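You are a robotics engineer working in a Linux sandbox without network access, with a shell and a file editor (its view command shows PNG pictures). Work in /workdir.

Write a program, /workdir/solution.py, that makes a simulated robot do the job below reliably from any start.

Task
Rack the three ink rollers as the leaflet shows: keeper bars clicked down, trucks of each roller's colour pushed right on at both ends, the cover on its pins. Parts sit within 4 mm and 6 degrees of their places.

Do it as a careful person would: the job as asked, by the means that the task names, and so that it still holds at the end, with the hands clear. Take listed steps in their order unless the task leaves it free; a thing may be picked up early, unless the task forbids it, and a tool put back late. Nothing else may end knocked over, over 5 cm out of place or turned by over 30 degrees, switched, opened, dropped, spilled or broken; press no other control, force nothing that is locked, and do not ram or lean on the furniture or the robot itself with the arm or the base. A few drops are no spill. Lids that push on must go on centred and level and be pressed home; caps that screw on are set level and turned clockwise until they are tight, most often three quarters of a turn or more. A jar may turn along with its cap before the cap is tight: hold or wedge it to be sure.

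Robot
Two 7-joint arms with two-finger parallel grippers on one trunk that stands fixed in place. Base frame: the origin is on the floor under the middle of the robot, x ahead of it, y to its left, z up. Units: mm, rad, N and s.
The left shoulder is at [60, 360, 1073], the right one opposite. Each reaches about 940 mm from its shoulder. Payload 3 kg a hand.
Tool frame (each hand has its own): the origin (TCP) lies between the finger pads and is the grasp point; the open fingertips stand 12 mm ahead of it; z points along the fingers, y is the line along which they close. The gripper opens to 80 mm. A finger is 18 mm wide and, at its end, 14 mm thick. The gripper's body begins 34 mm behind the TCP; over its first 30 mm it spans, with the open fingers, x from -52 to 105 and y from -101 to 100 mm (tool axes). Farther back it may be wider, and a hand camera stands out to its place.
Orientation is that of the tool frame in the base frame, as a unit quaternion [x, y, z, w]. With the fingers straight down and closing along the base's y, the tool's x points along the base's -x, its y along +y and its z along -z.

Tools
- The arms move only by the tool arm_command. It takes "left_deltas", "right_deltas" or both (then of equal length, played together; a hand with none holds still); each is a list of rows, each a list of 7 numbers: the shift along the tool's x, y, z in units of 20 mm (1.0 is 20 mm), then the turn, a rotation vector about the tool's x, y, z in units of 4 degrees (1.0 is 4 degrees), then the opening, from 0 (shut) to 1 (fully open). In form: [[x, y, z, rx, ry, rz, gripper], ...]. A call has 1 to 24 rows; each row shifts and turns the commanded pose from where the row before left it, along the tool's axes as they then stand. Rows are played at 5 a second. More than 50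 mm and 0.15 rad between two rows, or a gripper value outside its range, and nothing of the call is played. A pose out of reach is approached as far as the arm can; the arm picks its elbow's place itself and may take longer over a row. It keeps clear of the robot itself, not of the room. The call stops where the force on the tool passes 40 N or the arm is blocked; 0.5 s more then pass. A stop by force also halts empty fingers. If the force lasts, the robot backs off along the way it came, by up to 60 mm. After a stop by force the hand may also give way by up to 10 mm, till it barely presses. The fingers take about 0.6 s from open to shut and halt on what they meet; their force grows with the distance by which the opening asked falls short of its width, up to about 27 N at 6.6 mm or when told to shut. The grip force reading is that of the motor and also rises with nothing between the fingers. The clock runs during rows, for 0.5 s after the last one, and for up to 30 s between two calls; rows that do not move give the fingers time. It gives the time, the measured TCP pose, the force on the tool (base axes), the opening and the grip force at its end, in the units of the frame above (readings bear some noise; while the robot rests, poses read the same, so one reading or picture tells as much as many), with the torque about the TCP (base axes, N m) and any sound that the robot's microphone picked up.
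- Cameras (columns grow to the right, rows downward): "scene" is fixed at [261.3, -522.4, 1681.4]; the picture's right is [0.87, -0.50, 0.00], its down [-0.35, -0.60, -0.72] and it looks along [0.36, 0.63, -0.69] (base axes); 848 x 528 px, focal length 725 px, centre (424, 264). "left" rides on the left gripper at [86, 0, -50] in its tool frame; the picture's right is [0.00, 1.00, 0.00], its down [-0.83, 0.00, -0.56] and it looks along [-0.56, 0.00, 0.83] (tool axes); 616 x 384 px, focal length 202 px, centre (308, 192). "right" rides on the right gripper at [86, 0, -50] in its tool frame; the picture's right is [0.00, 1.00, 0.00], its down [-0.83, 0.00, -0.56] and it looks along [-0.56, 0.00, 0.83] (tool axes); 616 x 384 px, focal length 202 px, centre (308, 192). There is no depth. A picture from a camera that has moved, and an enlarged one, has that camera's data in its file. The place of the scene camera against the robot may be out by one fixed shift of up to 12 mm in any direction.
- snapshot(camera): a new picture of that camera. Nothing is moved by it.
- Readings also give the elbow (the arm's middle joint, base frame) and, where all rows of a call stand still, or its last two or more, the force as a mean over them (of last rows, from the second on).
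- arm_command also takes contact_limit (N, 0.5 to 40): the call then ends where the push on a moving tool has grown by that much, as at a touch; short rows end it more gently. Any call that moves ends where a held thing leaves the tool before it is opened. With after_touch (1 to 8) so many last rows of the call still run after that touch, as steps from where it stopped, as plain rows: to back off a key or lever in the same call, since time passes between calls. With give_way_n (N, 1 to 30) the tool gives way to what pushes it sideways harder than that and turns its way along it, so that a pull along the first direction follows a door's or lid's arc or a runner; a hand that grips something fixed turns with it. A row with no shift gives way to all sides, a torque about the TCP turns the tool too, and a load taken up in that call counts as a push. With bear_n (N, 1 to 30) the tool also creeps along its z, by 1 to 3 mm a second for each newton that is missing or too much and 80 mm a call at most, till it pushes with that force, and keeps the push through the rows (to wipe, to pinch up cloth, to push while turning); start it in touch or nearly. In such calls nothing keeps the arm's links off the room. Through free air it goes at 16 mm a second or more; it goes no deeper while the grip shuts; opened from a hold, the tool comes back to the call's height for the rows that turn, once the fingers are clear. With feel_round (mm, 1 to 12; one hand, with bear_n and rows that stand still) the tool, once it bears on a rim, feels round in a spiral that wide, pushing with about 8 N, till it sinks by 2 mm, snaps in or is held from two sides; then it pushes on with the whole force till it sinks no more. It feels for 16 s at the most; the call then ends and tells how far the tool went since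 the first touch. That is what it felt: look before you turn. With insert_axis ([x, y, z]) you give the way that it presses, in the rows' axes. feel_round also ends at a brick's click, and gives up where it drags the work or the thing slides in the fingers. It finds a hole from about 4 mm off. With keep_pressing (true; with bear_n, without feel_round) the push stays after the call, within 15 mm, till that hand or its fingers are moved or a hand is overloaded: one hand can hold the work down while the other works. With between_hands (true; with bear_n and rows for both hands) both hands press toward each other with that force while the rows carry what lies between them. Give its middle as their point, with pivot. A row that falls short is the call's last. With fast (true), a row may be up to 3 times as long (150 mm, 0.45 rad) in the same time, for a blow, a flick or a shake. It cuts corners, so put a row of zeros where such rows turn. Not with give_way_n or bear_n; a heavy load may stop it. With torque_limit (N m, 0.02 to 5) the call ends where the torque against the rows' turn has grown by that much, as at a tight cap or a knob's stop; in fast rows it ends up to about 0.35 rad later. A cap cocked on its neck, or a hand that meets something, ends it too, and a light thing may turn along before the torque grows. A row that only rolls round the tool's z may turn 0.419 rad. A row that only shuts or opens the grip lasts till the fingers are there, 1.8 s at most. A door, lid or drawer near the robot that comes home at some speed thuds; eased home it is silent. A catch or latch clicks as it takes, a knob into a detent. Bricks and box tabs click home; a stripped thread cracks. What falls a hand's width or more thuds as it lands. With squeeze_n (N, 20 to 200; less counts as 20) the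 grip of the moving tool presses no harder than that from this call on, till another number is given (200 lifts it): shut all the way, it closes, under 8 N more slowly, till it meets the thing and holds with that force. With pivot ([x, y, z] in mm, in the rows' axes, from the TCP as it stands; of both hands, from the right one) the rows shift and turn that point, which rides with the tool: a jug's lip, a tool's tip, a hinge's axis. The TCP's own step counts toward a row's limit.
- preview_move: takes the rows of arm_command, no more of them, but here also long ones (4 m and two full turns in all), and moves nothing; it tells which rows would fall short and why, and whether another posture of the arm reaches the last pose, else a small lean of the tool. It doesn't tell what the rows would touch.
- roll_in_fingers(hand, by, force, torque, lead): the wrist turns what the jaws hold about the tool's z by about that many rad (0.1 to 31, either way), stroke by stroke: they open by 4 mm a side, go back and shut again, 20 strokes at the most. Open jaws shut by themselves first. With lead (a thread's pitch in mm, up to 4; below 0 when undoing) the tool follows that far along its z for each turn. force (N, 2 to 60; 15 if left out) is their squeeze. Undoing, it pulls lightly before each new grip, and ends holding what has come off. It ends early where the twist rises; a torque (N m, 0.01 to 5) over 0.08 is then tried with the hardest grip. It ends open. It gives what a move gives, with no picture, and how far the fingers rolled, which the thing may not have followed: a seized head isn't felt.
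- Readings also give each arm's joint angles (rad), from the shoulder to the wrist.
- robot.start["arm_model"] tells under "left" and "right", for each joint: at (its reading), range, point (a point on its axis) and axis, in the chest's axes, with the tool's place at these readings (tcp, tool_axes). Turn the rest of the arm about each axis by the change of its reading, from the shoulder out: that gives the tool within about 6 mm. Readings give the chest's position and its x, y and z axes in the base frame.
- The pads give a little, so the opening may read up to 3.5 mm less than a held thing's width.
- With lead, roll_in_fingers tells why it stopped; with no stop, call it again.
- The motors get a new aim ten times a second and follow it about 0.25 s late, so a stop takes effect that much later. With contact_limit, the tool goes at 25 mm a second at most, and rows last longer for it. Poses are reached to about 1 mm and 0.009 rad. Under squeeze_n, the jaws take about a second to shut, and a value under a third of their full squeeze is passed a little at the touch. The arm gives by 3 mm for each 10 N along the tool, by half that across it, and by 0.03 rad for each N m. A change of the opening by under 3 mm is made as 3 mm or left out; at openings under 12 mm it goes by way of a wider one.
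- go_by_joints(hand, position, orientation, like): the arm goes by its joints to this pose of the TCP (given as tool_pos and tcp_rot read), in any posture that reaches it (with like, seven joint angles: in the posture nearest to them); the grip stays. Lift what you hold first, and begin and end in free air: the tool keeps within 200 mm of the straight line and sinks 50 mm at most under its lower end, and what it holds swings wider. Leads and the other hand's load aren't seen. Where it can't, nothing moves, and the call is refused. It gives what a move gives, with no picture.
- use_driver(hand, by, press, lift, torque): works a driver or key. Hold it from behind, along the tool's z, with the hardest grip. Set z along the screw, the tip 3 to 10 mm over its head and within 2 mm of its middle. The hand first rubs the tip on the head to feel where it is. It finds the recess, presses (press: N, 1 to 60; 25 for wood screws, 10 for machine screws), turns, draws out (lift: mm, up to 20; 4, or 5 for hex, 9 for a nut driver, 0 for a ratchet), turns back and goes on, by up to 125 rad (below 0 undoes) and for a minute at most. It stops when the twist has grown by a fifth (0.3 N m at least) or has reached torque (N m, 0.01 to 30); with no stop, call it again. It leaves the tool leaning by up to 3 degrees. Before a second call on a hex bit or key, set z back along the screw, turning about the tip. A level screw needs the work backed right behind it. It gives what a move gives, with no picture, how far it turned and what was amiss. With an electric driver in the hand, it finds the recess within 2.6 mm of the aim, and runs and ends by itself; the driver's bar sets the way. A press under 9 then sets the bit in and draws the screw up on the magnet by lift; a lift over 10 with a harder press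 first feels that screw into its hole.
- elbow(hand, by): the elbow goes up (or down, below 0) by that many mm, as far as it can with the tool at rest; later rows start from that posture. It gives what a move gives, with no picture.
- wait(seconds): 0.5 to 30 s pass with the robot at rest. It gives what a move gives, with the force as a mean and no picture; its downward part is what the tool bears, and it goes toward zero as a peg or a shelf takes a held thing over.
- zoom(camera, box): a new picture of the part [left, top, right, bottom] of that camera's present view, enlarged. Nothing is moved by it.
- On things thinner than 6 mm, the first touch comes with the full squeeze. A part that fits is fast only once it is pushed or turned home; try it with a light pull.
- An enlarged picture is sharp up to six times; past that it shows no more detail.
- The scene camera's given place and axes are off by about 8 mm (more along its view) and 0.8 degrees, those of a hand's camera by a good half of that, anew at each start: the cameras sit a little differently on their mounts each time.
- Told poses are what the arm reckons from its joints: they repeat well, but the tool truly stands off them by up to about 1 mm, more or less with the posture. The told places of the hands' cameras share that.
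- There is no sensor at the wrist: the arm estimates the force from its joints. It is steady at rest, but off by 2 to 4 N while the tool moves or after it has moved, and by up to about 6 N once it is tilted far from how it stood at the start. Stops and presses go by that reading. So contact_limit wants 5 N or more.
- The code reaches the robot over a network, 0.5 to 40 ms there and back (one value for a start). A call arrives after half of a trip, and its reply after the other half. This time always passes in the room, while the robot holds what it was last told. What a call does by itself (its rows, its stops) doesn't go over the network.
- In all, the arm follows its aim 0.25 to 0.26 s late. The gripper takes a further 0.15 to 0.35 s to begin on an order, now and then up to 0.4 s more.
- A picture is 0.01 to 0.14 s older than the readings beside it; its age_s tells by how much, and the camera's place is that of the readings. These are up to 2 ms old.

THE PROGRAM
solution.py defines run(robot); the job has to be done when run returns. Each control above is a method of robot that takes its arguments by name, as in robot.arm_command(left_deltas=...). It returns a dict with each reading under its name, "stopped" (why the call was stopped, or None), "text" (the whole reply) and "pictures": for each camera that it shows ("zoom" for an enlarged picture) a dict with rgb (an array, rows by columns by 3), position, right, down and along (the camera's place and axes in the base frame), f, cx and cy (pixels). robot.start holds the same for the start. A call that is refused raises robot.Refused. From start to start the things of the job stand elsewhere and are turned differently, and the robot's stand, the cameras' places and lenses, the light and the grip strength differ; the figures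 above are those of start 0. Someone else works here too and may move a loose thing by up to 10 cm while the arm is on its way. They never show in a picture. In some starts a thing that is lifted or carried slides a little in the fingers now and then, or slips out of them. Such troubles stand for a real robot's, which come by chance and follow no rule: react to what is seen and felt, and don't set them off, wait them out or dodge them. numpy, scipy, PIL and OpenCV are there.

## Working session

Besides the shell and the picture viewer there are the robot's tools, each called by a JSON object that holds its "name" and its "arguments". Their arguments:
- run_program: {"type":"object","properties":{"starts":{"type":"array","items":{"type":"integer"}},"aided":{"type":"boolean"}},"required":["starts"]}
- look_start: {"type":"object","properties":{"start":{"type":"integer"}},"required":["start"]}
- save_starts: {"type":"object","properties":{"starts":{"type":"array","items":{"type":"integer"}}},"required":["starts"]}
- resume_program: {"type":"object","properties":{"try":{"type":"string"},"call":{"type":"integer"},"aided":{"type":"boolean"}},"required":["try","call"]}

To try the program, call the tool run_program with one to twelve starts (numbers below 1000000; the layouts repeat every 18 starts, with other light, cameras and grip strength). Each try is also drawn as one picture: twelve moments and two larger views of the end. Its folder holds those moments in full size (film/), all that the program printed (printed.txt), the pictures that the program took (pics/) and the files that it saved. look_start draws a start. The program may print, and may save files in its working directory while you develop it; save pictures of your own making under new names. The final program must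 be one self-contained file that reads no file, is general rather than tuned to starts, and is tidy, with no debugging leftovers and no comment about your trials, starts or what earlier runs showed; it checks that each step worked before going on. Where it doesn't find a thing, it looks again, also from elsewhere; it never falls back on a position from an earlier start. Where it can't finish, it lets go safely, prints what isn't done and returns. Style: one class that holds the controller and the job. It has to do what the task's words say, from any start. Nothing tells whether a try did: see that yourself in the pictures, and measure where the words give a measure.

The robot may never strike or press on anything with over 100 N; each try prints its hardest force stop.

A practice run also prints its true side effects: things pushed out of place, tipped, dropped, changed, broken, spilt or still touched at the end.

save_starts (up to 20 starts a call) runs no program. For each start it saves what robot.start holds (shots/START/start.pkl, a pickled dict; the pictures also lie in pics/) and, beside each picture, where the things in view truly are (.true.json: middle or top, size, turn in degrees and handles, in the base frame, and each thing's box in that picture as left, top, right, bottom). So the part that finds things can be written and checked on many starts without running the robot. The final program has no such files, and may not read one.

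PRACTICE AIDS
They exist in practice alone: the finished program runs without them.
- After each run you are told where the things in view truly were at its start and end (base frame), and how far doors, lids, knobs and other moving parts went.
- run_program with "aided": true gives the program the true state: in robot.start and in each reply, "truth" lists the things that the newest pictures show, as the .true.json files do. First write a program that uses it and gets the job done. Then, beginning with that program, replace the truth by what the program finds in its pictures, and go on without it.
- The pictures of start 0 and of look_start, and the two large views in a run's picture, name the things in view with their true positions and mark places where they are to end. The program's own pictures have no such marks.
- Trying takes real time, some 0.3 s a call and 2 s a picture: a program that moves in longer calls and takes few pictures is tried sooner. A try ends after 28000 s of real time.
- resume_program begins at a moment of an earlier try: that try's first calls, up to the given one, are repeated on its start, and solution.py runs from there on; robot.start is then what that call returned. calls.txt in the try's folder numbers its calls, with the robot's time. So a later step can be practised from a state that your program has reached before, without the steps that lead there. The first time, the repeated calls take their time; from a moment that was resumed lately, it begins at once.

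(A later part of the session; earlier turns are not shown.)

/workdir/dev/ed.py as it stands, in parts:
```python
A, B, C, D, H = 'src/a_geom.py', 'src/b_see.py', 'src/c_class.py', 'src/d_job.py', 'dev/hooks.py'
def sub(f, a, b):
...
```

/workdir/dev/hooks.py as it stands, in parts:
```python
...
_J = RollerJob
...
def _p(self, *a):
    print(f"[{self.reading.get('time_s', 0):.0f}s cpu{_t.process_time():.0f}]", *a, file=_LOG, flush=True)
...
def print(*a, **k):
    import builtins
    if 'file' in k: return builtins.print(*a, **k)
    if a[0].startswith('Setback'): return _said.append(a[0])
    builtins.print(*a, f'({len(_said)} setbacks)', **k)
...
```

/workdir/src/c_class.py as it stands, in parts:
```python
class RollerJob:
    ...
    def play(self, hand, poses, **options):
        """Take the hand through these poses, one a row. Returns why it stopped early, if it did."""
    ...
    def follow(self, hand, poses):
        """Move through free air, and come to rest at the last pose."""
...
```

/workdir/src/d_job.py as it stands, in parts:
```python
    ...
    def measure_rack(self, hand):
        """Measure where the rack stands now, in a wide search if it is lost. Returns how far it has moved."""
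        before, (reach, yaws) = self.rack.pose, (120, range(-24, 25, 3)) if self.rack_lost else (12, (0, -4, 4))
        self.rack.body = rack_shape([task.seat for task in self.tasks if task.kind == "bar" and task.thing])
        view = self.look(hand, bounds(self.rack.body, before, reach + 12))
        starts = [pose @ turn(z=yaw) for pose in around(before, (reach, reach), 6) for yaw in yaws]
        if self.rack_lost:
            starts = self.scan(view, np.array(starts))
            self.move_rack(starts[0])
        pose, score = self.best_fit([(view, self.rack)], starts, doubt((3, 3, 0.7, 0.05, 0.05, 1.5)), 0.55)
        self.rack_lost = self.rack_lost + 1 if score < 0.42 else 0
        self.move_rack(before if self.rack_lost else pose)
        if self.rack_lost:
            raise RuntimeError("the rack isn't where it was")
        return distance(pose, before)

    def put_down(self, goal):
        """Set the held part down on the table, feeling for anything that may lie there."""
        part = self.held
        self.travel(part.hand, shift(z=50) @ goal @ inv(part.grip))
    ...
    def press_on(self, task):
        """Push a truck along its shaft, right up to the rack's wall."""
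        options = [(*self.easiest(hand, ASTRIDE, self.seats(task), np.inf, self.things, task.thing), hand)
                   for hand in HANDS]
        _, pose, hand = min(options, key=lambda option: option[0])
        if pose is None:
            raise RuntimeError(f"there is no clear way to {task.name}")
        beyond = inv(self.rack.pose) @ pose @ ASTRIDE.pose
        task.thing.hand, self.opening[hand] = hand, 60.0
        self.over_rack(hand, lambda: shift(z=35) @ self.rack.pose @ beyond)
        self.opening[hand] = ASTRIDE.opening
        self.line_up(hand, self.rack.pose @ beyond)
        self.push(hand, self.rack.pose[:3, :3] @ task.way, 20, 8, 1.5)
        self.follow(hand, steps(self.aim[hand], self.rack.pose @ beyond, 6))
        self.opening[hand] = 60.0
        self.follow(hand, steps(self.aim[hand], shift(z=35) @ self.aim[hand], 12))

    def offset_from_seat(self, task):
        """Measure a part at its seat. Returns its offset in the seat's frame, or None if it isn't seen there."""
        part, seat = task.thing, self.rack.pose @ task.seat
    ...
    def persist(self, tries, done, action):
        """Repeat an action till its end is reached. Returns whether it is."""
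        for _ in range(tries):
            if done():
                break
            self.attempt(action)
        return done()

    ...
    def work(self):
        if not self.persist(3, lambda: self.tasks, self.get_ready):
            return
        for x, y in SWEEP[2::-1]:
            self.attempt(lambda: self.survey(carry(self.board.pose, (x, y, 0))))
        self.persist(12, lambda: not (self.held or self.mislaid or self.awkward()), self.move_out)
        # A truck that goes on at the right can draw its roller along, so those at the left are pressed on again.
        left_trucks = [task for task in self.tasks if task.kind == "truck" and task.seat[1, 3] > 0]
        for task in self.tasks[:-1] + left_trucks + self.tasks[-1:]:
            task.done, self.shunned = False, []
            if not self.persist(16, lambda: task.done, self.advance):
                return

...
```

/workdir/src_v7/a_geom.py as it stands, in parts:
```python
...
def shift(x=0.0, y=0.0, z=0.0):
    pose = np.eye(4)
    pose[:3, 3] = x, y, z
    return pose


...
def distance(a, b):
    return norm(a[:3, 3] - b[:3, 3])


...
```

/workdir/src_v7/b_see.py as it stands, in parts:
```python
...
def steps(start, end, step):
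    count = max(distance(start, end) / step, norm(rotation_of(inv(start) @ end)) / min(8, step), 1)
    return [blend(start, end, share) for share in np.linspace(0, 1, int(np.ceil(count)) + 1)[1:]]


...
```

View /workdir/tmp/a.png

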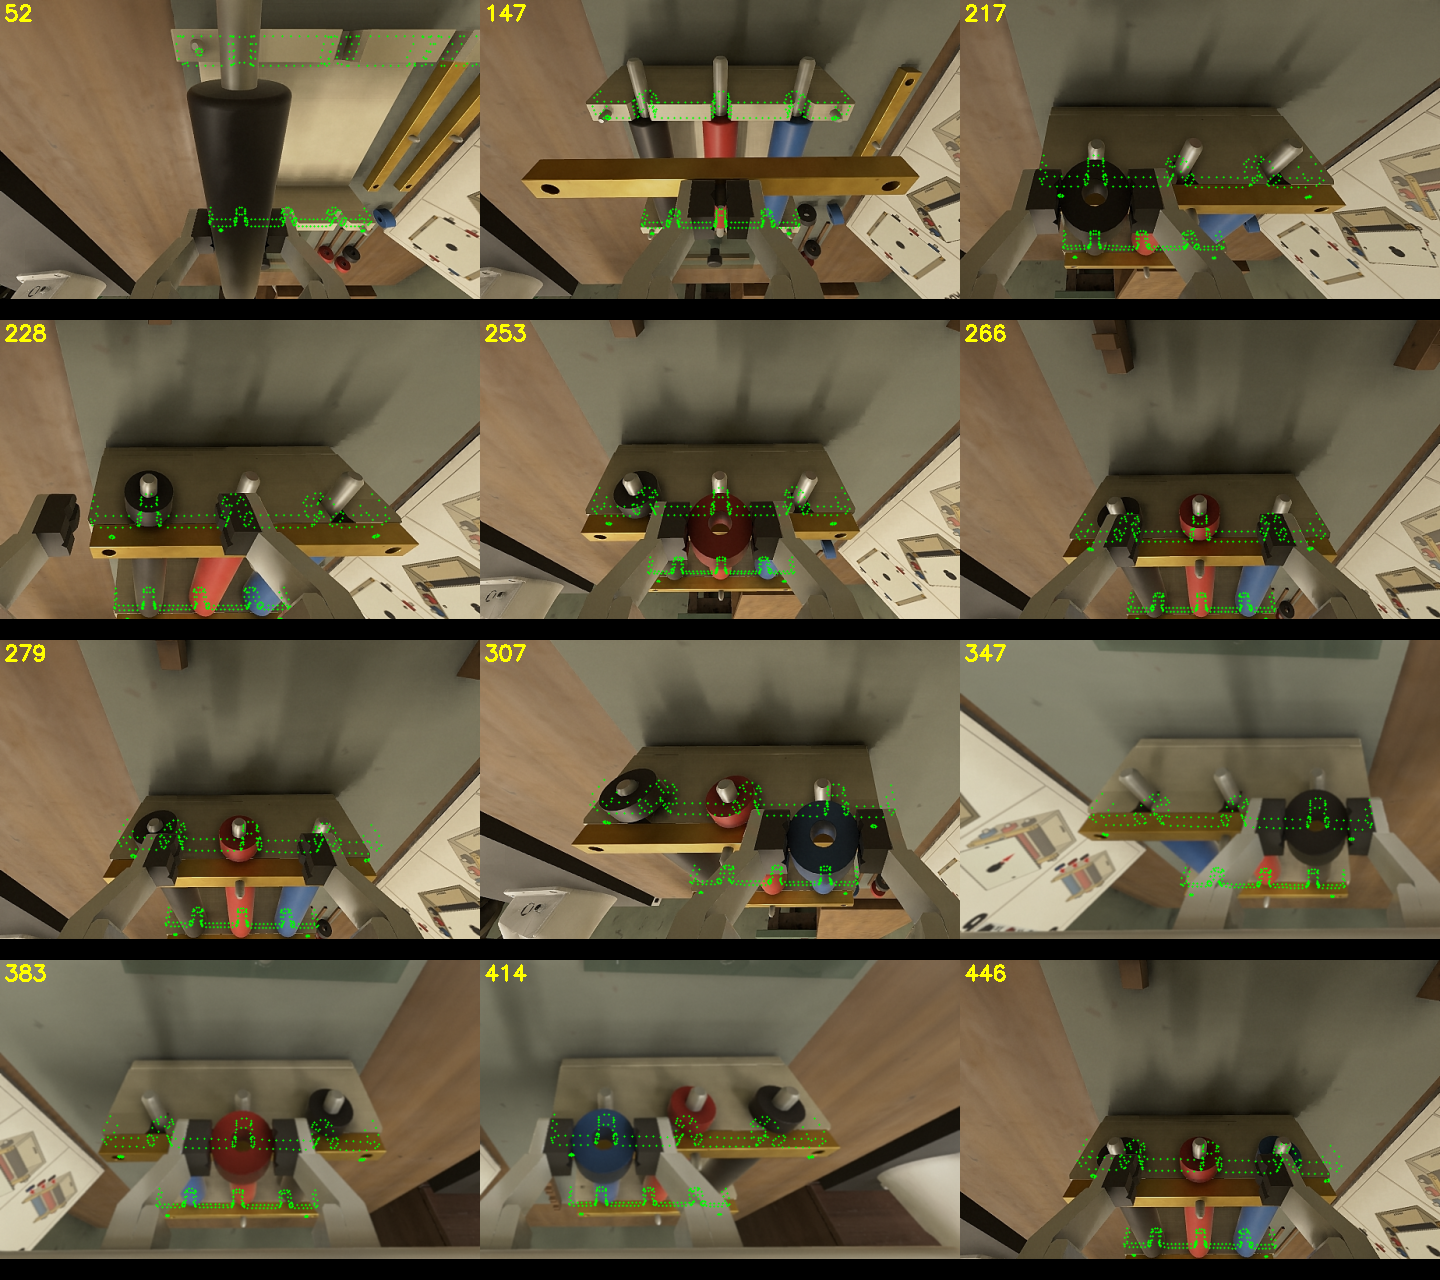

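```bash
cd /workdir && export OMP_NUM_THREADS=1 && python3 dev/rackpath.py 048_start321 253 266 274 276 279 288 && awk '$1>=195 && $1<=255' runs/048_start321/calls.txt | tr '\n' ';'; for p in 253 266 274 276 279 288; do cat runs/048_start321/pics/${p}_zoom.json; echo; done
```

```text
195 295.2 s arm_command;196 295.2 s zoom;197 297.1 s arm_command;198 298.0 s arm_command;199 301.5 s arm_command;200 302.8 s arm_command;201 304.1 s arm_command;202 304.1 s zoom;203 305.6 s arm_command;204 309.5 s arm_command;205 310.4 s arm_command;206 310.5 s zoom;207 311.4 s preview_move;208 312.3 s arm_command;209 313.2 s arm_command;210 315.1 s arm_command;211 316.0 s arm_command;212 316.9 s arm_command;213 319.6 s arm_command;214 321.1 s arm_command;215 322.7 s arm_command;216 328.2 s arm_command;217 329.0 s arm_command;218 329.0 s zoom;219 329.0 s zoom;220 330.0 s arm_command;221 331.7 s arm_command;222 332.6 s arm_command;223 333.6 s arm_command;224 334.5 s arm_command;225 335.4 s arm_command;226 337.7 s arm_command;227 339.6 s arm_command;228 341.1 s arm_command;229 342.9 s arm_command;230 344.6 s arm_command;231 344.6 s zoom;232 346.0 s arm_command;233 346.9 s arm_command;234 347.8 s arm_command;235 348.7 s arm_command;236 352.1 s arm_command;237 353.6 s arm_command;238 354.9 s arm_command;239 354.9 s zoom;240 356.1 s arm_command;241 356.1 s zoom;242 357.5 s arm_command;243 357.5 s zoom;244 358.9 s arm_command;245 359.8 s arm_command;246 360.8 s arm_command;247 361.7 s arm_command;248 362.6 s arm_command;249 366.2 s arm_command;250 367.5 s arm_command;251 368.9 s arm_command;252 368.9 s zoom;253 370.3 s arm_command;254 375.3 s arm_command;255 375.3 s zoom;{"position": [602.4, 389.2, 887.5], "right": [1.0, -0.004, -0.001], "down": [-0.0024, -0.7467, 0.6651], "along": [-0.0034, -0.6651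, -0.7467], "f": 262.4, "cx": 308.6, "cy": 135.0, "age_s": 0.016}
{"position": [603.7, 376.9, 893.7], "right": [1.0, -0.0092, -0.0022], "down": [-0.0065, -0.8294, 0.5586], "along": [-0.0069, -0.5586, -0.8294], "f": 234.8, "cx": 308.6, "cy": 161.3, "age_s": 0.023}
{"position": [603.4, 377.5, 893.4], "right": [0.9999, -0.0104, -0.0007], "down": [-0.0082, -0.8282, 0.5603], "along": [-0.0064, -0.5603, -0.8283], "f": 532.2, "cx": 310.6, "cy": -42.1, "age_s": 0.044}
{"position": [603.4, 377.4, 893.4], "right": [0.9999, -0.0103, -0.0007], "down": [-0.0081, -0.8282, 0.5603], "along": [-0.0064, -0.5603, -0.8283], "f": 235.2, "cx": 308.0, "cy": 160.8, "age_s": 0.041}
{"position": [590.9, 363.4, 893.5], "right": [0.9995, 0.0317, -0.001], "down": [0.0268, -0.8277, 0.5606], "along": [0.017, -0.5604, -0.8281], "f": 235.6, "cx": 308.6, "cy": 160.4, "age_s": 0.035}
{"position": [589.5, 362.4, 893.5], "right": [0.9995, 0.0334, -0.0023], "down": [0.029, -0.828, 0.5598], "along": [0.0168, -0.5596, -0.8286], "f": 532.2, "cx": 305.4, "cy": -42.1, "age_s": 0.023}
```

View /workdir/tmp/a.png

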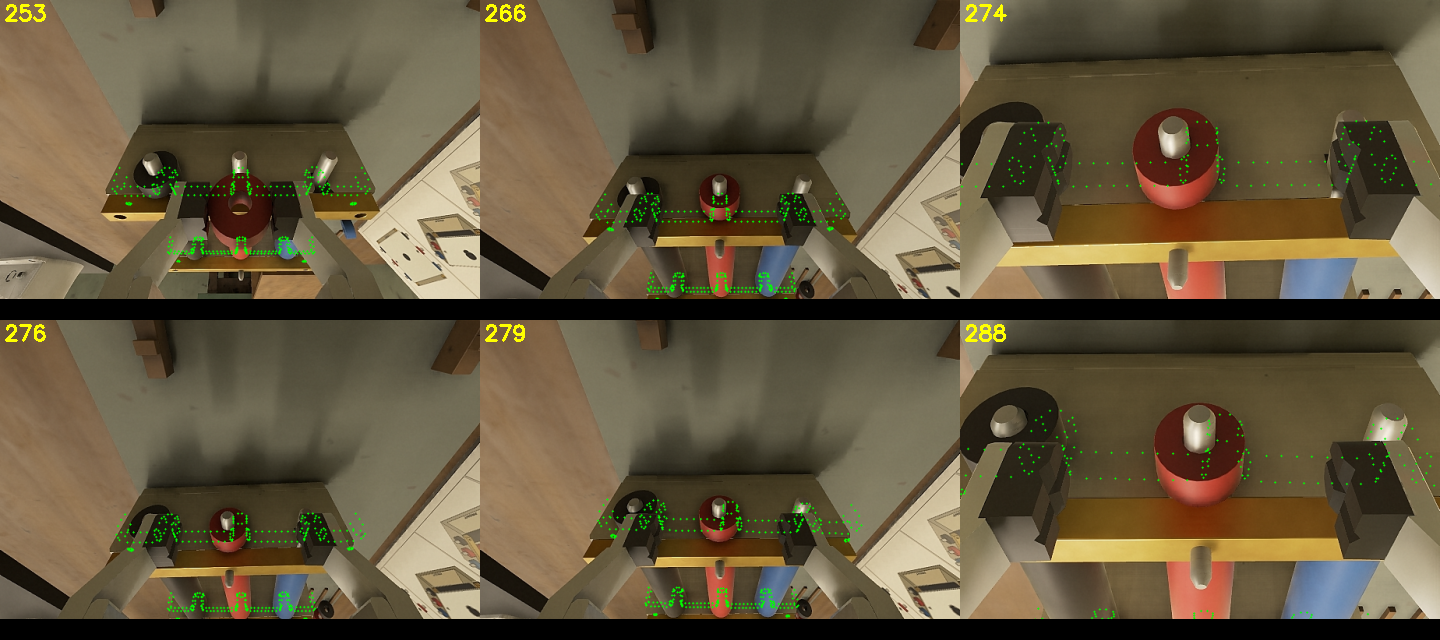

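```bash
cd /workdir && cp solution.py tmp/final_v7.py && cat > solution.py <<'E'
from PIL import Image
def run(robot):
    s = robot.start
    print({k: v for k, v in s.items() if k.startswith('left_') or k in ('stopped', 'time_s')})
    Image.fromarray(robot.zoom(camera='left', box=[200, 120, 416, 300])['pictures']['zoom']['rgb']).save('z.png')
E
```

```text
(no output)
```

{"name": "resume_program", "arguments": {"try": "runs/048_start321", "call": 235, "aided": false}}

```text
start 321: the program ran to its end; ended at 349 s after 1 calls; force stops 0; side effects: none; picture: runs/049_start321/film.png
truly, at the start (base frame, mm): black ink roller middle [647.0, 434.0, 773.0], turned 0.0 degrees; black roller truck middle [732.0, 8.0, 766.0], turned 104.0 degrees; black roller truck middle [774.0, -115.0, 766.0], turned -90.0 degrees; red ink roller middle [647.0, 374.0, 773.0], turned 0.0 degrees; red roller truck middle [721.0, -115.0, 766.0], turned -90.0 degrees; red roller truck middle [774.0, -165.0, 766.0], turned -90.0 degrees; blue ink roller middle [647.0, 494.0, 773.0], turned 0.0 degrees; blue roller truck middle [721.0, -165.0, 766.0], turned -90.0 degrees; blue roller truck middle [777.0, 14.0, 766.0], turned 16.0 degrees; dust cover middle [592.0, -120.0, 774.0], turned -90.0 degrees; keeper bar middle [732.0, 160.0, 762.0], turned 0.0 degrees; keeper bar middle [777.0, 160.0, 762.0], turned 0.0 degrees; roller rack middle [602.0, 160.0, 789.0], turned -90.0 degrees; roller board middle [647.0, 160.0, 757.0], turned -90.0 degrees
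truly, at the end (base frame, mm): black ink roller middle [546.0, 160.0, 808.0], turned -90.0 degrees; black roller truck middle [546.0, 258.0, 807.0], turned 90.0 degrees; black roller truck middle [774.0, -115.0, 766.0], turned -90.0 degrees; red ink roller middle [602.0, 161.0, 808.0], turned -90.0 degrees; red roller truck middle [602.0, 261.0, 807.0], turned -90.0 degrees; red roller truck middle [774.0, -165.0, 766.0], turned -90.0 degrees; blue ink roller middle [658.0, 161.0, 808.0], turned -90.0 degrees; blue roller truck middle [721.0, -165.0, 766.0], turned -90.0 degrees; blue roller truck middle [778.0, 12.0, 766.0], turned 16.0 degrees; dust cover middle [592.0, -120.0, 774.0], turned -90.0 degrees; keeper bar middle [602.0, 244.0, 829.0], turned 90.0 degrees; keeper bar middle [602.0, 77.0, 829.0], turned -90.0 degrees; roller rack middle [602.0, 160.0, 789.0], turned -90.0 degrees; roller board middle [647.0, 160.0, 757.0], turned -90.0 degrees; roller leaflet middle [925.0, 144.0, 873.0], turned -89.0 degrees
{'stopped': None, 'time_s': 348.7, 'left_tool_pos': [602.2, 290.4, 808.4], 'left_tcp_rot': [0.707, 0.707, 0.001, -0.003], 'left_force': [1.1, 1.4, 0.0], 'left_moment': [0.09, 0.16, -0.17], 'left_finger_gap': 16.3, 'left_finger_force': 0.0, 'left_joint angles': [-0.621, 0.607, 0.71, 2.176, -0.723, 0.607, -0.951], 'left_elbow': [279.8, 451.0, 1297.0]}
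```

{"name": "resume_program", "arguments": {"try": "runs/048_start321", "call": 236, "aided": false}}

```text
start 321: the program ran to its end; ended at 352 s after 1 calls; force stops 0; side effects: rr red is still touched; picture: runs/050_start321/film.png
truly, at the start (base frame, mm): black ink roller middle [647.0, 434.0, 773.0], turned 0.0 degrees; black roller truck middle [732.0, 8.0, 766.0], turned 104.0 degrees; black roller truck middle [774.0, -115.0, 766.0], turned -90.0 degrees; red ink roller middle [647.0, 374.0, 773.0], turned 0.0 degrees; red roller truck middle [721.0, -115.0, 766.0], turned -90.0 degrees; red roller truck middle [774.0, -165.0, 766.0], turned -90.0 degrees; blue ink roller middle [647.0, 494.0, 773.0], turned 0.0 degrees; blue roller truck middle [721.0, -165.0, 766.0], turned -90.0 degrees; blue roller truck middle [777.0, 14.0, 766.0], turned 16.0 degrees; dust cover middle [592.0, -120.0, 774.0], turned -90.0 degrees; keeper bar middle [732.0, 160.0, 762.0], turned 0.0 degrees; keeper bar middle [777.0, 160.0, 762.0], turned 0.0 degrees; roller rack middle [602.0, 160.0, 789.0], turned -90.0 degrees; roller board middle [647.0, 160.0, 757.0], turned -90.0 degrees
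truly, at the end (base frame, mm): black ink roller middle [541.0, 142.0, 808.0], turned -88.0 degrees; black roller truck middle [537.0, 249.0, 807.0], turned 93.0 degrees; black roller truck middle [774.0, -116.0, 766.0], turned -90.0 degrees; red ink roller middle [597.0, 144.0, 808.0], turned -88.0 degrees; red roller truck middle [593.0, 245.0, 807.0], turned -88.0 degrees; blue ink roller middle [653.0, 147.0, 808.0], turned -88.0 degrees; blue roller truck middle [721.0, -166.0, 766.0], turned -90.0 degrees; blue roller truck middle [777.0, 11.0, 766.0], turned 16.0 degrees; dust cover middle [592.0, -121.0, 774.0], turned -90.0 degrees; keeper bar middle [594.0, 229.0, 829.0], turned 92.0 degrees; keeper bar middle [601.0, 62.0, 829.0], turned -88.0 degrees; roller rack middle [598.0, 146.0, 789.0], turned -88.0 degrees; roller board middle [647.0, 158.0, 757.0], turned -90.0 degrees; roller leaflet middle [925.0, 144.0, 873.0], turned -89.0 degrees
{'stopped': None, 'time_s': 352.1, 'left_tool_pos': [602.9, 271.6, 809.0], 'left_tcp_rot': [0.708, 0.707, 0.001, -0.002], 'left_force': [0.2, 4.9, 2.1], 'left_moment': [0.21, 0.09, -0.22], 'left_finger_gap': 16.5, 'left_finger_force': 0.4, 'left_joint angles': [-0.609, 0.627, 0.733, 2.162, -0.742, 0.623, -0.909], 'left_elbow': [283.8, 449.0, 1293.0]}
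```

```bash
cd /workdir && cp tmp/final_v7.py solution.py && md5sum solution.py && python3 - <<'E'
from PIL import Image
a,b=Image.open('runs/049_start321/z.png'),Image.open('runs/050_start321/z.png')
m=Image.new('RGB',(a.width+b.width,a.height)); m.paste(a,(0,0)); m.paste(b,(a.width,0)); m.save('tmp/a.png'); print(m.size)
E
sed -n 81,200p src/a_geom.py | grep -n -i "roller\|shaft" ; grep -n '"roller"' src/a_geom.py; sed -n 200,293p src/a_geom.py
```

```text
a7ca920f2777b85e5785c8e91fcb29df  solution.py
(1232, 384)
262:SHAPES = {"rack": rack_shape(), "roller": roller_shape(), "truck": truck_shape(), "bar": bar_shape(),
    for x in (-56, 0, 56):
        profile += [(x - 7.25, 66), (x - 5.25, 63), (x - 5.25, 51), (x + 5.25, 51), (x + 5.25, 63), (x + 7.25, 66)]
    profile += [(92, 66), (92, 12)]
    for side in (-1, 1):
        inner, outer = 76.5 * side, 90.5 * side
        solids.append(block((-92, inner, 0), (92, outer, 51)))
        for low, high in ((-92, -61.25), (-50.75, -5.25), (5.25, 50.75), (61.25, 92)):
            solids += [block((low, inner, 0), (high, outer, 63)), block((low + 2, inner, 0), (high - 2, outer, 66))]
        edges += [line((a[0], y, a[1]), (b[0], y, b[1]), 5)
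                  for y in (inner, outer) for a, b in zip(profile, profile[1:])]
        edges += [line((x, inner, z), (x, outer, z), 4) for x, z in profile[1:-1]]
        edges.append(line((92 * side, -76.5, 12), (92 * side, 76.5, 12), 10))
        pins += [pin(x, 83.5 * side, 66) for x in (-78, 78)]
    return shape(solids + [solid for solid, _ in pins], edges + [tip for _, tip in pins], len(solids))


def roller_shape():
    solids = [rod(1, (0, 0, 0), 13.9, 150)] + [rod(1, (0, y, 0), 4.9, 39) for y in (-94.5, 94.5)]
    solids += [block((-3.4, 114 * side, -3.4), (3.4, 118 * side, 3.4)) for side in (-1, 1)]
    return shape(solids, [ring(1, (0, side * y, 0), radius, count) for side in (-1, 1)
                          for y, radius, count in ((74.8, 13.7, 40), (75, 4.9, 32), (118, 3.4, 12))])


def truck_shape():
    return shape([rod(1, (0, 0, 0), 13.9, 13.8)], [ring(1, (0, y, 0), radius, count)
                                                   for y in (-6.9, 6.9) for radius, count in ((13.8, 48), (5.1, 20))])


def bar_shape():
    body, (post, tip) = block((-7, -88, 0), (7, 88, 12)), pin(0, 0, 12)
    holes = [ring(2, (0, y, z), 3.5, 16) for y in (-78, 78) for z in (0, 12)]
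    on_post = np.array(list(product((0,), (-2, -1, 0, 1, 2), (15, 16.5, 18, 19.5))))
    beside = on_post + 9 * np.outer(np.sign(on_post[:, 1] + 0.5), (0, 1, 0))
    return shape([body, post], frame(body, 8) + holes + [tip, ring(2, (0, 0, 12), 3, 10)], 1, (on_post, beside))


def cover_shape():
    plate = block((-80.2, -95.2, 0), (80.2, 95.2, 3))
    rim = corners(plate)[[1, 3, 7, 5, 1]]
    edges = [line(a, b, 5) for a, b in zip(rim, rim[1:])]
    border = np.vstack(edges)[:, :3]
    edges += [ring(2, (0, y, 3), 4, 16) for y in (-83.5, 83.5)] + [ring(2, (0, 0, z), 13.6, 32) for z in (16, 28)]
    return shape([rod(2, (0, 0, 22), 13.8, 12), rod(2, (0, 0, 9.5), 9, 13), plate], edges, 2,
                 (0.95 * border, 1.05 * border))


def board_shape():
    plate = block((-155, -390, -12), (155, 390, 0))
    rim = corners(plate)[[1, 3, 7, 5, 1]]
    rails = [block((x - 2.75, -350, 0), (x + 2.75, -200, 4)) for x in (62, 88.4, 115, 141.3)]
    rails += [block((x - 8, 184, 0), (x + 8, 364, 22)) for x in (-90, 90)]
    rails += [block((-120, y - 5, 0), (10, y + 5, 8)) for y in (-335, -225)]
    return shape([plate] + rails, [line(a, b, 12) for a, b in zip(rim, rim[1:])])


def leaflet_shape():
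    """The page, with x up along it from its lower edge and z toward the reader."""
    page = block((0, -210, -3), (300, 210, 0))
    rim = corners(page)[[1, 3, 7, 5, 1]]
    return shape([page], [line(a, b, 12) for a, b in zip(rim, rim[1:])])


SHAPES = {"rack": rack_shape(), "roller": roller_shape(), "truck": truck_shape(), "bar": bar_shape(),
          "cover": cover_shape(), "board": board_shape(), "leaflet": leaflet_shape()}
GROUND = shape([block((-155, -390, -100), (155, 390, 0)), block((-1000, -1000, -100), (1000, 1000, -12))])


def finger_solids(gap):
    return [block((-width, side * (gap / 2 + inner), back), (width, side * (gap / 2 + outer), front))
            for side in (-1, 1)
            for width, inner, outer, back, front in ((9, 0, 14.3, -6, 10.5), (10, 7, 21, -15, -6),
                                                     (10.5, 11, 27, -34, -15))]


PALM = block((-22, -101, -112), (22, 101, -34))


def hand_shape(gap):
    """The fingers and the palm as the hand's own camera sees them."""
    edges = [((8.7, 1.5, 9.97), (8.7, 8, 9.97)), ((8.98, 9.35, 7), (8.98, 9.35, -6)),
             ((8.98, 14.28, 7), (8.98, 14.28, -6)), ((9.11, 9, -5.84), (9.11, 13.5, -5.84)),
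             ((9, 7.96, -5.84), (-7, 7.96, -5.84)), ((-7.8, 1.5, -5.8), (-7.8, 7, -5.8))]
    return shape(finger_solids(gap) + [PALM],
                 [line(*(np.add(edge, (0, gap / 2, 0)) * (1, side, 1)), 1.0) for edge in edges for side in (-1, 1)])


@lru_cache
def hand_skin(gap):
    """Points all over the hand, and the room that each of them wants."""
    fingers = np.vstack([skin(solid, 4) for solid in finger_solids(gap)])
    body = np.vstack([skin(PALM, 8), skin(block((-53, -25, -86), (-22, 25, -45)), 8),
                      skin(block((76, -15, -88), (112, 15, -50)), 8), skin(block((22, -6, -102), (76, 6, -72)), 8),
                      skin(block((-46, -46, -260), (46, 46, -112)), 23)])
    return np.vstack([fingers, body]), np.r_[np.full(len(fingers), 1.0), np.full(len(body), 2.5)]
```

View /workdir/tmp/a.png

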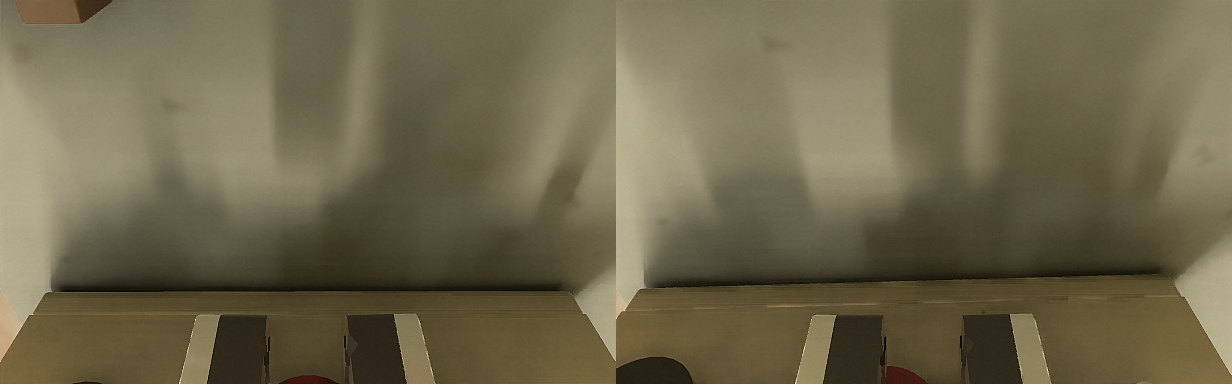

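```bash
cd /workdir && cat > solution.py <<'E'
from PIL import Image
import numpy as np
def run(robot):
    ims = []
    for i in range(14):
        r = robot.arm_command(left_deltas=[[-20 / 14 / 20, 0, 0, 0, 0, 0, 0.2]], contact_limit=8)
        z = robot.zoom(camera='left', box=[228, 230, 388, 370])
        ims.append(Image.fromarray(z['pictures']['zoom']['rgb']).resize((320, 280)))
        tr = z.get('truth') or r.get('truth') or []
        print(i, r['left_tool_pos'], r['left_force'], r['left_finger_gap'], r['stopped'], [(t['name'][:9], t['centre']) for t in tr if 'rack' in t['name'] or 'truck' in t['name'] and t['centre'][1] > 200])
    m = Image.new('RGB', (1600, 840))
    for i, im in enumerate(ims): m.paste(im, (i % 5 * 320, i // 5 * 280))
    m.save('z.png')
E
```

```text
(no output)
```

{"name": "resume_program", "arguments": {"try": "runs/048_start321", "call": 235, "aided": true}}

```text
start 321: the program ran to its end; ended at 359 s after 28 calls; force stops 0; side effects: rr red truck1 is still touched; picture: runs/051_start321/film.png
truly, at the start (base frame, mm): black ink roller middle [647.0, 434.0, 773.0], turned 0.0 degrees; black roller truck middle [732.0, 8.0, 766.0], turned 104.0 degrees; black roller truck middle [774.0, -115.0, 766.0], turned -90.0 degrees; red ink roller middle [647.0, 374.0, 773.0], turned 0.0 degrees; red roller truck middle [721.0, -115.0, 766.0], turned -90.0 degrees; red roller truck middle [774.0, -165.0, 766.0], turned -90.0 degrees; blue ink roller middle [647.0, 494.0, 773.0], turned 0.0 degrees; blue roller truck middle [721.0, -165.0, 766.0], turned -90.0 degrees; blue roller truck middle [777.0, 14.0, 766.0], turned 16.0 degrees; dust cover middle [592.0, -120.0, 774.0], turned -90.0 degrees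; keeper bar middle [732.0, 160.0, 762.0], turned 0.0 degrees; keeper bar middle [777.0, 160.0, 762.0], turned 0.0 degrees; roller rack middle [602.0, 160.0, 789.0], turned -90.0 degrees; roller board middle [647.0, 160.0, 757.0], turned -90.0 degrees
truly, at the end (base frame, mm): black ink roller middle [546.0, 160.0, 808.0], turned -90.0 degrees; black roller truck middle [546.0, 258.0, 807.0], turned 90.0 degrees; black roller truck middle [774.0, -115.0, 766.0], turned -90.0 degrees; red ink roller middle [602.0, 161.0, 808.0], turned -90.0 degrees; red roller truck middle [602.0, 258.0, 807.0], turned -90.0 degrees; blue ink roller middle [658.0, 161.0, 808.0], turned -90.0 degrees; blue roller truck middle [721.0, -165.0, 766.0], turned -90.0 degrees; blue roller truck middle [778.0, 12.0, 766.0], turned 16.0 degrees; dust cover middle [592.0, -120.0, 774.0], turned -90.0 degrees; keeper bar middle [602.0, 244.0, 829.0], turned 90.0 degrees; keeper bar middle [602.0, 77.0, 829.0], turned -90.0 degrees; roller rack middle [602.0, 160.0, 789.0], turned -90.0 degrees; roller board middle [647.0, 160.0, 757.0], turned -90.0 degrees; roller leaflet middle [925.0, 144.0, 873.0], turned -89.0 degrees
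0 [602.4, 288.8, 808.4] [1.1, 0.9, 0.0] 16.3 None [('black rol', [546.0, 258.0, 807.0]), ('red rolle', [602.0, 261.0, 807.0]), ('roller ra', [602.0, 160.0, 789.0])]
1 [602.1, 287.6, 808.4] [1.6, 1.6, -0.2] 16.3 None [('black rol', [546.0, 258.0, 807.0]), ('red rolle', [602.0, 261.0, 807.0]), ('roller ra', [602.0, 160.0, 789.0])]
2 [602.6, 286.3, 808.2] [1.4, 1.6, -0.5] 16.3 None [('black rol', [546.0, 258.0, 807.0]), ('red rolle', [602.0, 261.0, 807.0]), ('roller ra', [602.0, 160.0, 789.0])]
3 [602.8, 284.6, 808.0] [1.0, 1.4, -0.1] 16.3 None [('black rol', [546.0, 258.0, 807.0]), ('red rolle', [602.0, 261.0, 807.0]), ('roller ra', [602.0, 160.0, 789.0])]
4 [602.5, 283.8, 808.3] [1.1, 1.4, -0.5] 16.3 None [('black rol', [546.0, 258.0, 807.0]), ('red rolle', [602.0, 261.0, 807.0]), ('roller ra', [602.0, 160.0, 789.0])]
5 [602.5, 282.1, 808.2] [1.0, 0.4, -0.6] 16.3 None [('black rol', [546.0, 258.0, 807.0]), ('red rolle', [602.0, 261.0, 807.0]), ('roller ra', [602.0, 160.0, 789.0])]
6 [602.6, 280.4, 808.1] [1.1, -0.2, 0.2] 16.3 None [('black rol', [546.0, 258.0, 807.0]), ('red rolle', [602.0, 261.0, 807.0]), ('roller ra', [602.0, 160.0, 789.0])]
7 [602.7, 278.9, 808.0] [1.0, -0.2, 0.9] 16.3 None [('black rol', [546.0, 258.0, 807.0]), ('red rolle', [602.0, 261.0, 807.0]), ('roller ra', [602.0, 160.0, 789.0])]
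8 [602.1, 278.1, 808.1] [1.0, 0.1, 1.1] 16.3 None [('black rol', [546.0, 258.0, 807.0]), ('red rolle', [602.0, 261.0, 807.0]), ('roller ra', [602.0, 160.0, 789.0])]
9 [602.3, 276.8, 808.0] [1.0, -0.6, 0.4] 16.3 None [('black rol', [546.0, 258.0, 807.0]), ('red rolle', [602.0, 260.0, 807.0]), ('roller ra', [602.0, 160.0, 789.0])]
10 [602.8, 275.0, 807.9] [1.2, -0.2, 0.1] 16.3 None [('black rol', [546.0, 258.0, 807.0]), ('red rolle', [602.0, 258.0, 807.0]), ('roller ra', [602.0, 160.0, 789.0])]
11 [602.2, 274.0, 807.7] [1.5, -0.2, -0.4] 16.3 None [('black rol', [546.0, 258.0, 807.0]), ('red rolle', [602.0, 258.0, 807.0]), ('roller ra', [602.0, 160.0, 789.0])]
12 [602.5, 274.0, 807.7] [0.9, 4.4, 0.4] 16.4 None [('black rol', [546.0, 258.0, 807.0]), ('red rolle', [602.0, 258.0, 807.0]), ('roller ra', [602.0, 160.0, 789.0])]
13 [602.4, 274.0, 807.8] [1.8, 6.2, 0.4] 16.3 None [('black rol', [546.0, 258.0, 807.0]), ('red rolle', [602.0, 258.0, 807.0]), ('roller ra', [602.0, 160.0, 789.0])]
```

```bash
cd /workdir && cp tmp/final_v7.py solution.py && md5sum solution.py
```

```text
a7ca920f2777b85e5785c8e91fcb29df  solution.py
```

```bash
cd /workdir && cat > solution.py <<'E'
def run(robot):
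    for i in range(6):
        r = robot.arm_command(left_deltas=[[-20 / 14 / 20, 0, 0, 0, 0, 0, 0.2]] * 14, contact_limit=8)
        z = robot.zoom(camera='left', box=[0, 0, 616, 384])
        tr = z.get('truth') or []
        print(i, r['left_tool_pos'], r['left_force'], (r['stopped'] or '')[:40], [(t['name'][:9], t['centre']) for t in tr if 'rack' in t['name'] or 'truck' in t['name'] and t['centre'][1] > 200])
        back = 290.4 - r['left_tool_pos'][1]
        robot.arm_command(left_deltas=[[back / 3 / 20, 0, 0, 0, 0, 0, 0.2]] * 3 + [[0, 0, 0, 0, 0, 0, 0.2]])
E
```

```text
(no output)
```

{"name": "resume_program", "arguments": {"try": "runs/048_start321", "call": 235, "aided": true}}

```text
start 321: the program ran to its end; ended at 377 s after 18 calls; force stops 0; side effects: none; picture: runs/052_start321/film.png
truly, at the start (base frame, mm): black ink roller middle [647.0, 434.0, 773.0], turned 0.0 degrees; black roller truck middle [732.0, 8.0, 766.0], turned 104.0 degrees; black roller truck middle [774.0, -115.0, 766.0], turned -90.0 degrees; red ink roller middle [647.0, 374.0, 773.0], turned 0.0 degrees; red roller truck middle [721.0, -115.0, 766.0], turned -90.0 degrees; red roller truck middle [774.0, -165.0, 766.0], turned -90.0 degrees; blue ink roller middle [647.0, 494.0, 773.0], turned 0.0 degrees; blue roller truck middle [721.0, -165.0, 766.0], turned -90.0 degrees; blue roller truck middle [777.0, 14.0, 766.0], turned 16.0 degrees; dust cover middle [592.0, -120.0, 774.0], turned -90.0 degrees; keeper bar middle [732.0, 160.0, 762.0], turned 0.0 degrees; keeper bar middle [777.0, 160.0, 762.0], turned 0.0 degrees; roller rack middle [602.0, 160.0, 789.0], turned -90.0 degrees; roller board middle [647.0, 160.0, 757.0], turned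 -90.0 degrees
truly, at the end (base frame, mm): black ink roller middle [541.0, 142.0, 808.0], turned -88.0 degrees; black roller truck middle [537.0, 249.0, 807.0], turned 92.0 degrees; black roller truck middle [774.0, -116.0, 766.0], turned -90.0 degrees; red ink roller middle [598.0, 144.0, 808.0], turned -88.0 degrees; red roller truck middle [594.0, 244.0, 807.0], turned -88.0 degrees; blue ink roller middle [653.0, 147.0, 808.0], turned -88.0 degrees; blue roller truck middle [721.0, -166.0, 766.0], turned -90.0 degrees; blue roller truck middle [777.0, 11.0, 766.0], turned 16.0 degrees; dust cover middle [592.0, -121.0, 774.0], turned -90.0 degrees; keeper bar middle [594.0, 229.0, 829.0], turned 92.0 degrees; keeper bar middle [601.0, 62.0, 829.0], turned -88.0 degrees; roller rack middle [598.0, 146.0, 789.0], turned -88.0 degrees; roller board middle [647.0, 158.0, 757.0], turned -90.0 degrees; roller leaflet middle [925.0, 144.0, 873.0], turned -89.0 degrees
0 [602.7, 271.4, 808.9] [0.2, 4.9, 2.1]  [('black rol', [537.0, 249.0, 807.0]), ('red rolle', [593.0, 245.0, 807.0]), ('roller ra', [598.0, 146.0, 789.0])]
1 [602.4, 271.6, 807.8] [1.9, 2.5, 0.6]  [('black rol', [537.0, 249.0, 807.0]), ('red rolle', [593.0, 245.0, 807.0]), ('roller ra', [598.0, 146.0, 789.0])]
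2 [602.4, 271.5, 808.7] [1.4, 6.2, 1.6]  [('black rol', [537.0, 249.0, 807.0]), ('red rolle', [593.0, 245.0, 807.0]), ('roller ra', [598.0, 146.0, 789.0])]
3 [602.4, 271.6, 808.2] [2.2, 6.4, 1.2]  [('black rol', [537.0, 249.0, 807.0]), ('red rolle', [594.0, 245.0, 807.0]), ('roller ra', [598.0, 146.0, 789.0])]
4 [602.4, 271.4, 807.9] [0.8, 7.4, 0.9]  [('black rol', [537.0, 249.0, 807.0]), ('red rolle', [594.0, 244.0, 807.0]), ('roller ra', [598.0, 146.0, 789.0])]
5 [602.7, 271.5, 807.8] [1.4, -0.1, -1.0] stopped in row 14 (left hand): the force [('black rol', [537.0, 249.0, 807.0]), ('red rolle', [594.0, 244.0, 807.0]), ('roller ra', [598.0, 146.0, 789.0])]
```

```bash
cd /workdir && cp tmp/final_v7.py solution.py && md5sum solution.py
```

```text
a7ca920f2777b85e5785c8e91fcb29df  solution.py
```

```bash
cd /workdir && cat > solution.py <<'E'
def run(robot):
    r = robot.arm_command(left_deltas=[[-20 / 14 / 20, 0, 0, 0, 0, 0, 0.2]] * 10, contact_limit=8)
    z = robot.zoom(camera='left', box=[0, 0, 616, 384])
    print(r['left_tool_pos'], r['left_force'], r.get('heard'), [(t['name'][:9], t['centre']) for t in z['truth'] if 'rack' in t['name'] or 'truck' in t['name'] and t['centre'][1] > 200])
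E
```

```text
(no output)
```

{"name": "resume_program", "arguments": {"try": "runs/048_start321", "call": 235, "aided": true}}

```text
start 321: the program ran to its end; ended at 351 s after 2 calls; force stops 0; side effects: none; picture: runs/053_start321/film.png
truly, at the start (base frame, mm): black ink roller middle [647.0, 434.0, 773.0], turned 0.0 degrees; black roller truck middle [732.0, 8.0, 766.0], turned 104.0 degrees; black roller truck middle [774.0, -115.0, 766.0], turned -90.0 degrees; red ink roller middle [647.0, 374.0, 773.0], turned 0.0 degrees; red roller truck middle [721.0, -115.0, 766.0], turned -90.0 degrees; red roller truck middle [774.0, -165.0, 766.0], turned -90.0 degrees; blue ink roller middle [647.0, 494.0, 773.0], turned 0.0 degrees; blue roller truck middle [721.0, -165.0, 766.0], turned -90.0 degrees; blue roller truck middle [777.0, 14.0, 766.0], turned 16.0 degrees; dust cover middle [592.0, -120.0, 774.0], turned -90.0 degrees; keeper bar middle [732.0, 160.0, 762.0], turned 0.0 degrees; keeper bar middle [777.0, 160.0, 762.0], turned 0.0 degrees; roller rack middle [602.0, 160.0, 789.0], turned -90.0 degrees; roller board middle [647.0, 160.0, 757.0], turned -90.0 degrees
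truly, at the end (base frame, mm): black ink roller middle [546.0, 160.0, 808.0], turned -90.0 degrees; black roller truck middle [546.0, 258.0, 807.0], turned 90.0 degrees; black roller truck middle [774.0, -115.0, 766.0], turned -90.0 degrees; red ink roller middle [602.0, 161.0, 808.0], turned -90.0 degrees; red roller truck middle [602.0, 260.0, 807.0], turned -90.0 degrees; blue ink roller middle [658.0, 161.0, 808.0], turned -90.0 degrees; blue roller truck middle [721.0, -165.0, 766.0], turned -90.0 degrees; blue roller truck middle [778.0, 12.0, 766.0], turned 16.0 degrees; dust cover middle [592.0, -120.0, 774.0], turned -90.0 degrees; keeper bar middle [602.0, 244.0, 829.0], turned 90.0 degrees; keeper bar middle [602.0, 77.0, 829.0], turned -90.0 degrees; roller rack middle [602.0, 160.0, 789.0], turned -90.0 degrees; roller board middle [647.0, 160.0, 757.0], turned -90.0 degrees; roller leaflet middle [925.0, 144.0, 873.0], turned -89.0 degrees
[602.0, 276.5, 808.2] [1.4, 0.9, -0.4] None [('black rol', [546.0, 258.0, 807.0]), ('red rolle', [602.0, 260.0, 807.0]), ('roller ra', [602.0, 160.0, 789.0])]
```

```bash
cd /workdir && sed -i 's/\* 10, contact/* 12, contact/' solution.py
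```

```text
(no output)
```

{"name": "resume_program", "arguments": {"try": "runs/048_start321", "call": 235, "aided": true}}

```text
start 321: the program ran to its end; ended at 352 s after 2 calls; force stops 0; side effects: rr red truck1 is still touched; picture: runs/054_start321/film.png
truly, at the start (base frame, mm): black ink roller middle [647.0, 434.0, 773.0], turned 0.0 degrees; black roller truck middle [732.0, 8.0, 766.0], turned 104.0 degrees; black roller truck middle [774.0, -115.0, 766.0], turned -90.0 degrees; red ink roller middle [647.0, 374.0, 773.0], turned 0.0 degrees; red roller truck middle [721.0, -115.0, 766.0], turned -90.0 degrees; red roller truck middle [774.0, -165.0, 766.0], turned -90.0 degrees; blue ink roller middle [647.0, 494.0, 773.0], turned 0.0 degrees; blue roller truck middle [721.0, -165.0, 766.0], turned -90.0 degrees; blue roller truck middle [777.0, 14.0, 766.0], turned 16.0 degrees; dust cover middle [592.0, -120.0, 774.0], turned -90.0 degrees; keeper bar middle [732.0, 160.0, 762.0], turned 0.0 degrees; keeper bar middle [777.0, 160.0, 762.0], turned 0.0 degrees; roller rack middle [602.0, 160.0, 789.0], turned -90.0 degrees; roller board middle [647.0, 160.0, 757.0], turned -90.0 degrees
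truly, at the end (base frame, mm): black ink roller middle [546.0, 160.0, 808.0], turned -90.0 degrees; black roller truck middle [546.0, 258.0, 807.0], turned 90.0 degrees; black roller truck middle [774.0, -115.0, 766.0], turned -90.0 degrees; red ink roller middle [602.0, 161.0, 808.0], turned -90.0 degrees; red roller truck middle [602.0, 258.0, 807.0], turned -90.0 degrees; blue ink roller middle [658.0, 161.0, 808.0], turned -90.0 degrees; blue roller truck middle [721.0, -165.0, 766.0], turned -90.0 degrees; blue roller truck middle [778.0, 12.0, 766.0], turned 16.0 degrees; dust cover middle [592.0, -120.0, 774.0], turned -90.0 degrees; keeper bar middle [602.0, 244.0, 829.0], turned 90.0 degrees; keeper bar middle [602.0, 77.0, 829.0], turned -90.0 degrees; roller rack middle [602.0, 160.0, 789.0], turned -90.0 degrees; roller board middle [647.0, 160.0, 757.0], turned -90.0 degrees; roller leaflet middle [925.0, 144.0, 873.0], turned -89.0 degrees
[602.2, 274.0, 808.2] [0.8, 1.5, -0.5] None [('black rol', [546.0, 258.0, 807.0]), ('red rolle', [602.0, 258.0, 807.0]), ('roller ra', [602.0, 160.0, 789.0])]
```

```bash
cd /workdir && cp tmp/final_v7.py solution.py && md5sum solution.py
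```

```text
a7ca920f2777b85e5785c8e91fcb29df  solution.py
```

```bash
cd /workdir && python3 - <<'E'
def sub(f,a,b):
    s=open(f).read(); assert s.count(a)==1,(a,s.count(a)); open(f,'w').write(s.replace(a,b))
D='src/d_job.py'
sub(D,"""            raise RuntimeError("the rack isn't where it was")
        return distance(pose, before)
""","""            raise RuntimeError("the rack isn't where it was")
        if distance(pose, before) > 5:  # the trucks may have slid on their shafts
            for task in self.tasks:
                task.done &= task.kind != "truck"
        return distance(pose, before)
""")
sub(D,"""        self.follow(hand, steps(self.aim[hand], shift(z=35) @ self.aim[hand], 12))

    def offset_from_seat""","""        self.follow(hand, steps(self.aim[hand], shift(z=35) @ self.aim[hand], 12))
        self.measure_rack(hand)

    def offset_from_seat""")
sub(D,"""            if not self.persist(16, lambda: task.done, self.advance):
""","""            if not self.persist(20, lambda: task.done and all(t.done for t in self.tasks if t.thing), self.advance):
""")
E
cat > dev/jolt.py <<'E'


# ======== dev: shove the rack during some presses
_presses = [0]
_press0, _push0 = _J.press_on, _J.push
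def _press1(self, task):
    _presses[0] += 1; self.jolt = _presses[0] in (6, 14); _p(self, 'PRESS', _presses[0], task.name)
    try: return _press0(self, task)
    finally: self.jolt = False
def _push1(self, hand, way, length, limit, step):
    if getattr(self, 'jolt', False) and length == 20:
        _push0(self, hand, way, 15, limit, step); _p(self, 'INJECT jolt')
        return self.play(hand, [shift(*way * 18) @ self.aim[hand]] * 2)
    return _push0(self, hand, way, length, limit, step)
_J.press_on, _J.push = _press1, _push1
E
./mk.sh dev && cat dev/jolt.py >> solution.py && awk 'length>120{print FILENAME": "FNR}' src/*.py
```

```text
1876 solution.py
```

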